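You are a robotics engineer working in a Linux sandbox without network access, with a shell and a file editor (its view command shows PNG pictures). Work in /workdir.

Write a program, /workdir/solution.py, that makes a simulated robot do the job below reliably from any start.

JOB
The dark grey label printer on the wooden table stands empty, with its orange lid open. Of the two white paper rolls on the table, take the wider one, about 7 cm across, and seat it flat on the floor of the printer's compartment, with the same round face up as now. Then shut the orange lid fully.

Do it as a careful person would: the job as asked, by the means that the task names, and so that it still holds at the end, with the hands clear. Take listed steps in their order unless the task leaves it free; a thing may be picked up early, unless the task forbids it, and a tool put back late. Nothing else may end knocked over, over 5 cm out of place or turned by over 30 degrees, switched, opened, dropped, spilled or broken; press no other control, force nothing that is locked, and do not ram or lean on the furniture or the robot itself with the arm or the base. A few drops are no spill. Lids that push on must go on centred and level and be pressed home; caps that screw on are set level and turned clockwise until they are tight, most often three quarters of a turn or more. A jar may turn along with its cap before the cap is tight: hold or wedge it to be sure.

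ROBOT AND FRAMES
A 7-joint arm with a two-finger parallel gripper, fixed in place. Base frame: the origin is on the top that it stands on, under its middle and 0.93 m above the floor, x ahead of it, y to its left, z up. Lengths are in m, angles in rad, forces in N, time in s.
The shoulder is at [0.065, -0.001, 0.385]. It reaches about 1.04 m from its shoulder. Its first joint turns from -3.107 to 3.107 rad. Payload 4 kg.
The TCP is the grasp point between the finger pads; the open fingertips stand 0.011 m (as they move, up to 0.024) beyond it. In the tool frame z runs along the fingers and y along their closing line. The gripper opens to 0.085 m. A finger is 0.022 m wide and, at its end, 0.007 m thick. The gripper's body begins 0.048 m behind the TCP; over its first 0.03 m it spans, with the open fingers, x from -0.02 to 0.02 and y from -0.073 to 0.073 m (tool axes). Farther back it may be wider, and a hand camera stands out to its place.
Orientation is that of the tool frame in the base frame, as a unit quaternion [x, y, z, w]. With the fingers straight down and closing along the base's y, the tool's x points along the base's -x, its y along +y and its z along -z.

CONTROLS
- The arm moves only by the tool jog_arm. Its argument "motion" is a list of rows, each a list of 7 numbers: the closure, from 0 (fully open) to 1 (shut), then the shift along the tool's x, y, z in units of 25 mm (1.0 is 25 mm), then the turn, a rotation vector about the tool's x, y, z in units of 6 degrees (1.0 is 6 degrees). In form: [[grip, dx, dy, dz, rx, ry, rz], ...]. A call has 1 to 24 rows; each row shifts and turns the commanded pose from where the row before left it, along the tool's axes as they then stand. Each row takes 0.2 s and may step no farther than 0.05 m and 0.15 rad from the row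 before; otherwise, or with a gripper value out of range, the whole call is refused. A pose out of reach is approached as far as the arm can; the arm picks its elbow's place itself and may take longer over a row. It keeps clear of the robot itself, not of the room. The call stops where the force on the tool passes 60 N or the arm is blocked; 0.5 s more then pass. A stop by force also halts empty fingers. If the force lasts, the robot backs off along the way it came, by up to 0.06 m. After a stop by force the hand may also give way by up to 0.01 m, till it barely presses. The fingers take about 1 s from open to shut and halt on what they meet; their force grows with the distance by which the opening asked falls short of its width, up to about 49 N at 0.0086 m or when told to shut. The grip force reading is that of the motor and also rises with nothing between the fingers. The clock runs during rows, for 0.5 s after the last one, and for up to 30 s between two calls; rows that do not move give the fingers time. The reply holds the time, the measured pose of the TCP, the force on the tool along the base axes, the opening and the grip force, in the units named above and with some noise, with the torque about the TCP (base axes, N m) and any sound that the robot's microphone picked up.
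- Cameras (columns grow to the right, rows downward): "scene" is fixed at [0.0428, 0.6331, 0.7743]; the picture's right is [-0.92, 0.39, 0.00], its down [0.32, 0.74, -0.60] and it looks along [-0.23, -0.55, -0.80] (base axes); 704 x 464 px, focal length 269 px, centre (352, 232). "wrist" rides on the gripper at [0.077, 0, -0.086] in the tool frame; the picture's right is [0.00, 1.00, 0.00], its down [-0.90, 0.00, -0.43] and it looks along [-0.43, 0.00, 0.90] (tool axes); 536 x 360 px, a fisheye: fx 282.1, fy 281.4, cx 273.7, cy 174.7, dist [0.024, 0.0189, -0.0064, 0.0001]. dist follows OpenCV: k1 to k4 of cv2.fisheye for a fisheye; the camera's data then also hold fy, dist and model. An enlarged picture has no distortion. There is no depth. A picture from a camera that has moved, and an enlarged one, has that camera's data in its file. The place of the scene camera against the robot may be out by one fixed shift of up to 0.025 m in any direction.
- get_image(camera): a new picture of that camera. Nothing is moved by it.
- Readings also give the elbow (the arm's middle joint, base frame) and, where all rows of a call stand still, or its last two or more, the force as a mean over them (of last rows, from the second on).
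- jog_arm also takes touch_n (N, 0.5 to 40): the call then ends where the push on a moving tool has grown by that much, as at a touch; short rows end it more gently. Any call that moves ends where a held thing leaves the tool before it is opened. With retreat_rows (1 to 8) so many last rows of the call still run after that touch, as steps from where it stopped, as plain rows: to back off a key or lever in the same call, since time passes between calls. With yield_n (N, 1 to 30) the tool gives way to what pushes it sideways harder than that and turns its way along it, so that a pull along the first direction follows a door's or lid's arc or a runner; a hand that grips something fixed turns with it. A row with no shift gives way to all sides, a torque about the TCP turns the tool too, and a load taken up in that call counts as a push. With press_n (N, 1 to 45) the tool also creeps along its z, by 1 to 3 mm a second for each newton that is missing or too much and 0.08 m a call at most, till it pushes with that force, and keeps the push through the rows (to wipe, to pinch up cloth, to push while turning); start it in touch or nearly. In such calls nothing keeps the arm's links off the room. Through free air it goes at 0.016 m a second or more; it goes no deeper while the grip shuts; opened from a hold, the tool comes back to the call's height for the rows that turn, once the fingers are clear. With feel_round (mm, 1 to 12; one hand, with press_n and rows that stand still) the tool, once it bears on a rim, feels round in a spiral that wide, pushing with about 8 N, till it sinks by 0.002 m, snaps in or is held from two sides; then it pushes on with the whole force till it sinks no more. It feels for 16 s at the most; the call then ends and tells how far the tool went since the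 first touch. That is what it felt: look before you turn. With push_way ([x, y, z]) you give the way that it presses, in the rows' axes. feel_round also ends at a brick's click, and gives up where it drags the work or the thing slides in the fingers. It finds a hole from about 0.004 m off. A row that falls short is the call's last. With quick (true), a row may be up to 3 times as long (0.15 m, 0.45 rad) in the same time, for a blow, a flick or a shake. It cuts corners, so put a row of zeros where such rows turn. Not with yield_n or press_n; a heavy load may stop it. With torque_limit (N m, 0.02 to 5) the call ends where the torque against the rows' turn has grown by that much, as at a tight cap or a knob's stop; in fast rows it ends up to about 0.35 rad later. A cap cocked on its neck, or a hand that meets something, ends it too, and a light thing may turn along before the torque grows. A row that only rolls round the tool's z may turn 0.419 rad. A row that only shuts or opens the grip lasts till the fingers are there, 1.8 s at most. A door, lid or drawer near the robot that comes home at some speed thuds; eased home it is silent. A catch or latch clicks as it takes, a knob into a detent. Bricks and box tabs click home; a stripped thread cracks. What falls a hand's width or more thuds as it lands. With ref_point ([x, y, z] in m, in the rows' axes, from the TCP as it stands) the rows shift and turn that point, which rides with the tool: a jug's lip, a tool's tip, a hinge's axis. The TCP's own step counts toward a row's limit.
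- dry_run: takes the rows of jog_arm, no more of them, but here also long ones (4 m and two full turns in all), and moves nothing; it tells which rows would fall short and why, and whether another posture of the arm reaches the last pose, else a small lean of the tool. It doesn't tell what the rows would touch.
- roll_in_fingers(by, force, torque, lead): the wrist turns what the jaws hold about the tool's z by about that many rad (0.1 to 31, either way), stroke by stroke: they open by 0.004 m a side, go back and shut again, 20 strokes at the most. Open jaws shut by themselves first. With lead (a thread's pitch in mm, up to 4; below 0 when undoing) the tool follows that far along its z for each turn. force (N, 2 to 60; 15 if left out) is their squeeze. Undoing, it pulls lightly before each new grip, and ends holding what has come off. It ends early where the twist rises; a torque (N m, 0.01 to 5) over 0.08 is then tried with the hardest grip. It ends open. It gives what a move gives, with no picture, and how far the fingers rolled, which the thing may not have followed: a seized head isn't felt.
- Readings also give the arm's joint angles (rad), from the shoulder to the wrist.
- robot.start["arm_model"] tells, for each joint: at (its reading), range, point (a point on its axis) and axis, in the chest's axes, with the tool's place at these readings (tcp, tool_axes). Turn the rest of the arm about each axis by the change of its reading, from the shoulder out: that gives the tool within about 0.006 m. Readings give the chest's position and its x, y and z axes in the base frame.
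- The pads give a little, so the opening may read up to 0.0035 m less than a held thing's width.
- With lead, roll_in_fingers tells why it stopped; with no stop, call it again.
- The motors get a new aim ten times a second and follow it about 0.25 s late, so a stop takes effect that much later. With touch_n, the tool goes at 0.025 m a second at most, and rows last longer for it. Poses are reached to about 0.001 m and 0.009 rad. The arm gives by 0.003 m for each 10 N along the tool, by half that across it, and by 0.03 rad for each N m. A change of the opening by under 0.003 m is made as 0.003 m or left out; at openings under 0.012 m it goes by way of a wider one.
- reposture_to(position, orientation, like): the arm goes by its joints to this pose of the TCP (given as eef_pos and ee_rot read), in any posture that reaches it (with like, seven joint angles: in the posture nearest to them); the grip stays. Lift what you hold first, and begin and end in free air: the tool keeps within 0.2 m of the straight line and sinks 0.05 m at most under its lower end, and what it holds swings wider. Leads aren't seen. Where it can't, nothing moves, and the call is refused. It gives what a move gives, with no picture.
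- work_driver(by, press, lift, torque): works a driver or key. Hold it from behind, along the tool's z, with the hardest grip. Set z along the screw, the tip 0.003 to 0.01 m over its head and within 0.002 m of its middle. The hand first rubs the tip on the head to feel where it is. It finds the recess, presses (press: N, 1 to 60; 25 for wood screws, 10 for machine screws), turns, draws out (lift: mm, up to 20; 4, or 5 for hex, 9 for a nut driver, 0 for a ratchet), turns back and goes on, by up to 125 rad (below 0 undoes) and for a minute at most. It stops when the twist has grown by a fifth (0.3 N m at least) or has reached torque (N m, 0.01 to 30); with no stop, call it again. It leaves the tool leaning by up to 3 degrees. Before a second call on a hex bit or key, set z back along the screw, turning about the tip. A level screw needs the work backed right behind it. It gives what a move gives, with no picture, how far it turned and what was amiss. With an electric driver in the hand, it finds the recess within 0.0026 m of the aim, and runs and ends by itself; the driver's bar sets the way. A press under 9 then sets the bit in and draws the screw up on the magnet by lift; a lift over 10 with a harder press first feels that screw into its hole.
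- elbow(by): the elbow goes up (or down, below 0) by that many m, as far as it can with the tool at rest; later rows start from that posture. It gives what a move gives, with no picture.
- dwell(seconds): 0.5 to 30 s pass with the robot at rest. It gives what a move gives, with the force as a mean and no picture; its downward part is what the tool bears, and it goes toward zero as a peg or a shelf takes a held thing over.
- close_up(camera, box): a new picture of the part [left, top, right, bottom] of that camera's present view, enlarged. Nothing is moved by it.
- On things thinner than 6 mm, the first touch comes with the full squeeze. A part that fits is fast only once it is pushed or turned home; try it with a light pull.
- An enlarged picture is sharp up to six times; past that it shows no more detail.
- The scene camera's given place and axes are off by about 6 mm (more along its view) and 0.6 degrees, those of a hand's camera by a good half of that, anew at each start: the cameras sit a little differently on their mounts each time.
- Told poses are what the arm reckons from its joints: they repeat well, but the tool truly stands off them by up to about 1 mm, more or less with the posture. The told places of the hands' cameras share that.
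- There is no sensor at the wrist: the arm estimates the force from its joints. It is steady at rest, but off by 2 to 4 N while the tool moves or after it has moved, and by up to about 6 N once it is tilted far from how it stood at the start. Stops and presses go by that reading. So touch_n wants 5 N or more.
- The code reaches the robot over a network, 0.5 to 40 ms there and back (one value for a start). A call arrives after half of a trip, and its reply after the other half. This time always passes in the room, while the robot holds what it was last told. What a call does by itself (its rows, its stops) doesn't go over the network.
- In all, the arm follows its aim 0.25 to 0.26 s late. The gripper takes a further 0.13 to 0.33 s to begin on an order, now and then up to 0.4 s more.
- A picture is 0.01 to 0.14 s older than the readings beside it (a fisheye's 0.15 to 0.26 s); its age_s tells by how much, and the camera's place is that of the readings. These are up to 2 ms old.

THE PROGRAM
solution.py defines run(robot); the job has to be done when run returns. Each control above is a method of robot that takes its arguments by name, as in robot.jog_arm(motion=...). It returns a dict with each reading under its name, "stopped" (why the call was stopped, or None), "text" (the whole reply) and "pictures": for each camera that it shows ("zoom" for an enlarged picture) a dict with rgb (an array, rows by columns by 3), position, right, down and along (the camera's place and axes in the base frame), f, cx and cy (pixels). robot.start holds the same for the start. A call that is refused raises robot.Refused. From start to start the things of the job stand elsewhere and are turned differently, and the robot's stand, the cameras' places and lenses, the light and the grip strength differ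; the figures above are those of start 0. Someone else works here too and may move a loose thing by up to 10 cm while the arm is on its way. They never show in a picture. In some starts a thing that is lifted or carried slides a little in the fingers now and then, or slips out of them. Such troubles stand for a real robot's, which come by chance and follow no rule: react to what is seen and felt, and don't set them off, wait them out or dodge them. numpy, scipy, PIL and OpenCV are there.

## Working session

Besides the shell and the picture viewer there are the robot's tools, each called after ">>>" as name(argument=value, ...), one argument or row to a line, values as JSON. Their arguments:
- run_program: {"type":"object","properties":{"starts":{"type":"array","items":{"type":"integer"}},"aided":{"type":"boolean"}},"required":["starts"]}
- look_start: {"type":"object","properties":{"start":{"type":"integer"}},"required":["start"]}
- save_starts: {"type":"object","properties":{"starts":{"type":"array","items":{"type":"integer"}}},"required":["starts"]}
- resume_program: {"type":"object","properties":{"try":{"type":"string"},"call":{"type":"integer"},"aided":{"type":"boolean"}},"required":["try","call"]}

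Start 0 reads:
clock: 0.0
eef_pos: [0.1274, 0.3541, 0.4562]
ee_rot: [0.0, 1.0, 0.001, 0.0]
ft_force: [0.0, 0.0, 0.0]
wrist_torque: [0.0, 0.0, 0.0]
gripper_width: 0.0853
gripper_force: 0.1
joint angles: [1.358, 0.115, -0.024, 1.574, 0.003, 1.45, 1.759]
elbow: [0.075, 0.046, 0.8028]
chest position: [-0.0001, 0.0, 0.3846]
chest axes: [[1.0, 0.0002, 0.0], [-0.0002, 1.0, 0.0], [0.0, 0.0, 1.0]]
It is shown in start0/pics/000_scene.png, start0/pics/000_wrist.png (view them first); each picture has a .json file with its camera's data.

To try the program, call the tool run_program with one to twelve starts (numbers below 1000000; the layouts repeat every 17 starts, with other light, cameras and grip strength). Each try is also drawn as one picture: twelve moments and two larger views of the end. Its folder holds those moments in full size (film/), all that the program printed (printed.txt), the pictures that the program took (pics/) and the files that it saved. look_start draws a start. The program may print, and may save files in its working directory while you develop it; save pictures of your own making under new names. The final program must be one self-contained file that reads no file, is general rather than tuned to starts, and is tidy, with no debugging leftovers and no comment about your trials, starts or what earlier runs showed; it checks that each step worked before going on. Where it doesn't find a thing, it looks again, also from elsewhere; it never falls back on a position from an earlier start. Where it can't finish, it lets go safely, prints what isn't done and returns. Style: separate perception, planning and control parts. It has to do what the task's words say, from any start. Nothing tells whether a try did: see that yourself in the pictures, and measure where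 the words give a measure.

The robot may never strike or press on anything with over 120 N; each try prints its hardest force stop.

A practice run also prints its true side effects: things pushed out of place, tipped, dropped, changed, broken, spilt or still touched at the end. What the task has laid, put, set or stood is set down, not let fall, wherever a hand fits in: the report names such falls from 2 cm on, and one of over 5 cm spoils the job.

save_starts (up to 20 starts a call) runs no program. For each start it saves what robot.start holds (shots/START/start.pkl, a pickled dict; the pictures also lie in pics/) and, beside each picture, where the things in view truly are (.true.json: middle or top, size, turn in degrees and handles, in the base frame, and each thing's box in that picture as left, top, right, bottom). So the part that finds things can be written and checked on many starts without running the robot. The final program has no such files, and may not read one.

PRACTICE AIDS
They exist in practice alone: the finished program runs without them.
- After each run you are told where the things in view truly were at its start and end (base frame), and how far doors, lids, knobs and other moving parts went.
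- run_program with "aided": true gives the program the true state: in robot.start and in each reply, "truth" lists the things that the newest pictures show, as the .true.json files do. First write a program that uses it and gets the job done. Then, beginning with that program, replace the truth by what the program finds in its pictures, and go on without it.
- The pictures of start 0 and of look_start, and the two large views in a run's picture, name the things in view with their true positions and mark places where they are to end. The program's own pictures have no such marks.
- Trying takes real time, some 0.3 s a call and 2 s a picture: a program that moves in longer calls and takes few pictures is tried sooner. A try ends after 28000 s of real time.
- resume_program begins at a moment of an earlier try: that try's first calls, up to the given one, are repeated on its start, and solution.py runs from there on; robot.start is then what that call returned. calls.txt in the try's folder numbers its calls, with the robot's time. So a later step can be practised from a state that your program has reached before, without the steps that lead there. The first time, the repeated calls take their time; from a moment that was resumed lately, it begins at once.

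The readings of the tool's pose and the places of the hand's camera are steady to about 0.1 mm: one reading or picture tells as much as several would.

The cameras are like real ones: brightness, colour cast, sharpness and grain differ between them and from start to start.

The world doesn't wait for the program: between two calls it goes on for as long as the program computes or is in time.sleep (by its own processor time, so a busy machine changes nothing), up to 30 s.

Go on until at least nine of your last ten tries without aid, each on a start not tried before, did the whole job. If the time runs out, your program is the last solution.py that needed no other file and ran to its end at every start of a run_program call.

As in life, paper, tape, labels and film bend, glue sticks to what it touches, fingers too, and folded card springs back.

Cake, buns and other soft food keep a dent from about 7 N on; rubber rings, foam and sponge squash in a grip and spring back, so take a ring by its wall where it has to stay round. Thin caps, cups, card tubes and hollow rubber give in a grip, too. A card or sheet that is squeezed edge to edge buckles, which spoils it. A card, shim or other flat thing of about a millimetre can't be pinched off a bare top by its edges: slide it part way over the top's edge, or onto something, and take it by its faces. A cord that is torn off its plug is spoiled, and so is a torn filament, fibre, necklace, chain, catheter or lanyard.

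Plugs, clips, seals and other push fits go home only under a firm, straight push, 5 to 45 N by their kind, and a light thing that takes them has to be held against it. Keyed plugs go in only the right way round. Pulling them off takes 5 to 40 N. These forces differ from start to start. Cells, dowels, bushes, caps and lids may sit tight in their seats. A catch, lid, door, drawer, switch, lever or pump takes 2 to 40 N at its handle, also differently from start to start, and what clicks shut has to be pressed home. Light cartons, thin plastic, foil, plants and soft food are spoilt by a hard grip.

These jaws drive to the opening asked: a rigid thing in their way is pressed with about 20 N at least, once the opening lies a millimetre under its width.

```bash
cd /workdir; ls -laR . | head -50; cat start0/pics/*.json
```

```text
.:
total 16
drwxr-xr-x  4 agent agent 4096 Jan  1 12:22 .
drwxr-xr-x 22 root  root  4096 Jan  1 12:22 ..
drwxr-xr-x  2 agent agent 4096 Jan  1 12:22 pics
drwxr-xr-x  3 agent agent 4096 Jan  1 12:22 start0

./pics:
total 8
drwxr-xr-x 2 agent agent 4096 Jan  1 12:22 .
drwxr-xr-x 4 agent agent 4096 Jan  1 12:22 ..

./start0:
total 12
drwxr-xr-x 3 agent agent 4096 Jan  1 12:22 .
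drwxr-xr-x 4 agent agent 4096 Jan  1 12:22 ..
drwxr-xr-x 2 agent agent 4096 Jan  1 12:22 pics

./start0/pics:
total 876
drwxr-xr-x 2 agent agent   4096 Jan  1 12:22 .
drwxr-xr-x 3 agent agent   4096 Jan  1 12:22 ..
-rw-r--r-- 1 agent agent    198 Jan  1  1970 000_scene.json
-rw-r--r-- 1 agent agent 576639 Jan  1  1970 000_scene.png
-rw-r--r-- 1 agent agent    270 Jan  1  1970 000_wrist.json
-rw-r--r-- 1 agent agent 302506 Jan  1  1970 000_wrist.png
{"position": [0.0428, 0.6331, 0.7743], "right": [-0.9194, 0.3934, 0.0], "down": [0.3156, 0.7376, -0.5969], "along": [-0.2348, -0.5487, -0.8023], "f": 269.3, "cx": 352.0, "cy": 232.0, "age_s": 0.099}{"position": [0.0508, 0.3548, 0.5422], "right": [0.0004, 1.0, 0.0016], "down": [0.9024, -0.0011, 0.4309], "along": [0.4309, 0.0013, -0.9024], "f": 282.1, "cx": 273.7, "cy": 174.7, "fy": 281.4, "dist": [0.024, 0.0189, -0.0064, 0.0001], "model": "fisheye", "age_s": 0.196}
```

View /workdir/start0/pics/000_scene.png

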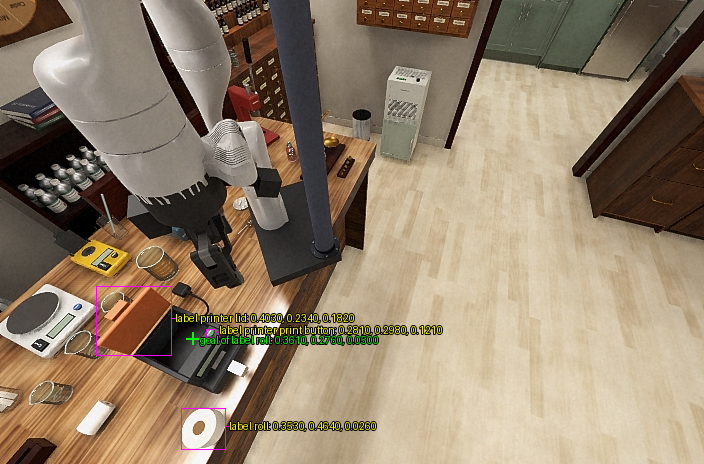

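View /workdir/start0/pics/000_wrist.png

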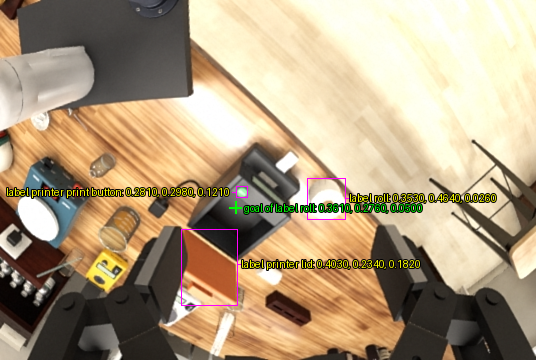

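>>> save_starts(
  starts=[0,1,2,3,4,5,6,7,8,9,10,11,12,13,14,15,16],
)

```text
shots/0: start.pkl, pics/000_scene.true.json, pics/000_wrist.true.json
shots/1: start.pkl, pics/000_scene.true.json, pics/000_wrist.true.json
shots/2: start.pkl, pics/000_scene.true.json, pics/000_wrist.true.json
shots/3: start.pkl, pics/000_scene.true.json, pics/000_wrist.true.json
shots/4: start.pkl, pics/000_scene.true.json, pics/000_wrist.true.json
shots/5: start.pkl, pics/000_scene.true.json, pics/000_wrist.true.json
shots/6: start.pkl, pics/000_scene.true.json, pics/000_wrist.true.json
shots/7: start.pkl, pics/000_scene.true.json, pics/000_wrist.true.json
shots/8: start.pkl, pics/000_scene.true.json, pics/000_wrist.true.json
shots/9: start.pkl, pics/000_scene.true.json, pics/000_wrist.true.json
shots/10: start.pkl, pics/000_scene.true.json, pics/000_wrist.true.json
shots/11: start.pkl, pics/000_scene.true.json, pics/000_wrist.true.json
shots/12: start.pkl, pics/000_scene.true.json, pics/000_wrist.true.json
shots/13: start.pkl, pics/000_scene.true.json, pics/000_wrist.true.json
shots/14: start.pkl, pics/000_scene.true.json, pics/000_wrist.true.json
shots/15: start.pkl, pics/000_scene.true.json, pics/000_wrist.true.json
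shots/16: start.pkl, pics/000_scene.true.json, pics/000_wrist.true.json
```

```bash
cd /workdir; ls -R shots | head -30; nproc; free -g; python3 -c "import cv2,scipy,numpy,sys;print(cv2.__version__,scipy.__version__,numpy.__version__,sys.version)"; pip list 2>/dev/null
```

```text
shots:
0
1
10
11
12
13
14
15
16
2
3
4
5
6
7
8
9

shots/0:
pics
start.pkl

shots/0/pics:
000_scene.json
000_scene.png
000_scene.true.json
000_wrist.json
000_wrist.png
000_wrist.true.json
2
               total        used        free      shared  buff/cache   available
Mem:               3           0           3           0           0           3
Swap:              0           0           0
4.12.0 1.16.1 2.3.5 3.13.15 (main, Aug  5 2026, 12:25:43) [GCC 15.3.0]
```

```bash
cd /workdir; cat shots/0/pics/*.true.json; echo; python3 -c "
import pickle
d=pickle.load(open('shots/0/start.pkl','rb'))
for k,v in d.items():
    if k=='pictures':
        for c,p in v.items(): print(c,{a:(b.shape if a=='rgb' else b) for a,b in p.items()})
    else: print(k,v)
"
```

```text
{"time_s": 0.0, "things": [{"name": "label roll", "centre": [0.353, 0.464, 0.026], "size": [0.072, 0.072, 0.052], "yaw": 103.0, "tilt": 0, "foot_top_z": [0.0, 0.052], "box": [181, 408, 225, 449]}, {"name": "label printer roll well", "top": [0.361, 0.276, 0.05], "size": [0.1, 0.1], "yaw": -135.0}, {"name": "label printer lid", "centre": [0.403, 0.234, 0.182], "handles": [[0.407, 0.229, 0.238]], "moves": "turns", "axis": [0.71, 0.71, 0.0], "pivot": [0.408, 0.228, 0.118], "now": 79.8, "shut_open": [0.0, 100.0], "box": [96, 286, 171, 355]}, {"name": "label printer print button", "centre": [0.281, 0.298, 0.121], "handles": [[0.281, 0.298, 0.124]], "moves": "slides", "axis": [0.0, 0.0, -1.0], "now": -0.0, "shut_open": [0.0, 0.003], "box":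 [206, 329, 215, 337]}]}{"time_s": 0.0, "things": [{"name": "label roll", "centre": [0.353, 0.464, 0.026], "size": [0.072, 0.072, 0.052], "yaw": 103.0, "tilt": 0, "foot_top_z": [0.0, 0.052], "box": [307, 178, 345, 219]}, {"name": "label printer roll well", "top": [0.361, 0.276, 0.05], "size": [0.1, 0.1], "yaw": -135.0}, {"name": "label printer lid", "centre": [0.403, 0.234, 0.182], "handles": [[0.407, 0.229, 0.238]], "moves": "turns", "axis": [0.71, 0.71, 0.0], "pivot": [0.408, 0.228, 0.118], "now": 79.8, "shut_open": [0.0, 100.0], "box": [181, 229, 237, 305]}, {"name": "label printer print button", "centre": [0.281, 0.298, 0.121], "handles": [[0.281, 0.298, 0.124]], "moves": "slides", "axis": [0.0, 0.0, -1.0], "now": -0.0, "shut_open": [0.0, 0.003], "box": [236, 186, 247, 197]}]}
stopped None
text clock: 0.0
eef_pos: [0.1274, 0.3541, 0.4562]
ee_rot: [0.0, 1.0, 0.001, 0.0]
ft_force: [0.0, 0.0, 0.0]
wrist_torque: [0.0, 0.0, 0.0]
gripper_width: 0.0853
gripper_force: 0.1
joint angles: [1.358, 0.115, -0.024, 1.574, 0.003, 1.45, 1.759]
elbow: [0.075, 0.046, 0.8028]
chest position: [-0.0001, 0.0, 0.3846]
chest axes: [[1.0, 0.0002, 0.0], [-0.0002, 1.0, 0.0], [0.0, 0.0, 1.0]]
clock 0.0
eef_pos [0.1274, 0.3541, 0.4562]
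ee_rot [0.0, 1.0, 0.001, 0.0]
ft_force [0.0, 0.0, 0.0]
wrist_torque [0.0, 0.0, 0.0]
gripper_width 0.0853
gripper_force 0.1
joint angles [1.358, 0.115, -0.024, 1.574, 0.003, 1.45, 1.759]
elbow [0.075, 0.046, 0.8028]
chest position [-0.0001, 0.0, 0.3846]
chest axes [[1.0, 0.0002, 0.0], [-0.0002, 1.0, 0.0], [0.0, 0.0, 1.0]]
scene {'position': array([0.0428, 0.6331, 0.7743]), 'right': array([-0.9194,  0.3934,  0.    ]), 'down': array([ 0.3156,  0.7376, -0.5969]), 'along': array([-0.2348, -0.5487, -0.8023]), 'f': 269.3, 'cx': 352.0, 'cy': 232.0, 'age_s': 0.099, 'rgb': (464, 704, 3)}
wrist {'position': array([0.0508, 0.3548, 0.5422]), 'right': array([4.0e-04, 1.0e+00, 1.6e-03]), 'down': array([ 0.9024, -0.0011,  0.4309]), 'along': array([ 0.4309,  0.0013, -0.9024]), 'f': 282.1, 'cx': 273.7, 'cy': 174.7, 'fy': 281.4, 'dist': array([ 0.024 ,  0.0189, -0.0064,  0.0001]), 'model': 'fisheye', 'age_s': 0.196, 'rgb': (360, 536, 3)}
arm_model {'at': [1.35699, 0.11467, -0.02443, 1.57446, 0.00297, 1.45054, 1.75982], 'range': [[-3.05433, 3.05433], [-2.19911, 2.19911], [-3.05433, 3.05433], [0.03491, 2.53073], [-3.05433, 3.05433], [-2.04204, 2.04204], [-3.05433, 3.05433]], 'point': [[0.06, 0.0, -0.1283], [0.0653, -0.0011, 0.0], [0.0766, 0.021, 0.209], [0.0754, 0.0458, 0.4181], [0.1081, 0.2502, 0.3935], [0.1277, 0.3536, 0.381], [0.1276, 0.3539, 0.2135]], 'axis': [[0.0, 0.0, 1.0], [-0.9772, 0.2121, 0.0], [-0.0243, -0.1118, -0.9934], [-0.9821, 0.1883, 0.0028], [-0.1866, -0.9753, 0.118], [-0.9822, 0.1879, -0.0002], [-0.0005, -0.0018, 1.0]], 'slides': [False, False, False, False, False, False, False], 'tcp': [0.1277, 0.3542, 0.0715], 'tool_axes': [[-1.0, 0.0001, -0.0005], [0.0001, 1.0, 0.0018], [0.0005, 0.0018, -1.0]]}
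```

```bash
cd /workdir; mkdir -p dev; cat > dev/mont.py <<'E'
import cv2,numpy as np,sys
def montage(ims,cols):
    h=max(i.shape[0] for i in ims);w=max(i.shape[1] for i in ims)
    rows=(len(ims)+cols-1)//cols
    M=np.zeros((rows*h,cols*w,3),np.uint8)
    for k,i in enumerate(ims):
        M[k//cols*h:k//cols*h+i.shape[0],k%cols*w:k%cols*w+i.shape[1]]=i
    return M
if __name__=='__main__':
  for cam in ['scene','wrist']:
    ims=[]
    for s in range(17):
        i=cv2.imread(f'shots/{s}/pics/000_{cam}.png');cv2.putText(i,str(s),(5,25),0,0.9,(0,0,255),2);ims.append(i)
    for k in range(3):
        cv2.imwrite(f'dev/m_{cam}{k}.png',montage(ims[6*k:6*k+6],2 if cam=='scene' else 3))
E
python3 dev/mont.py
```

```text
(no output)
```

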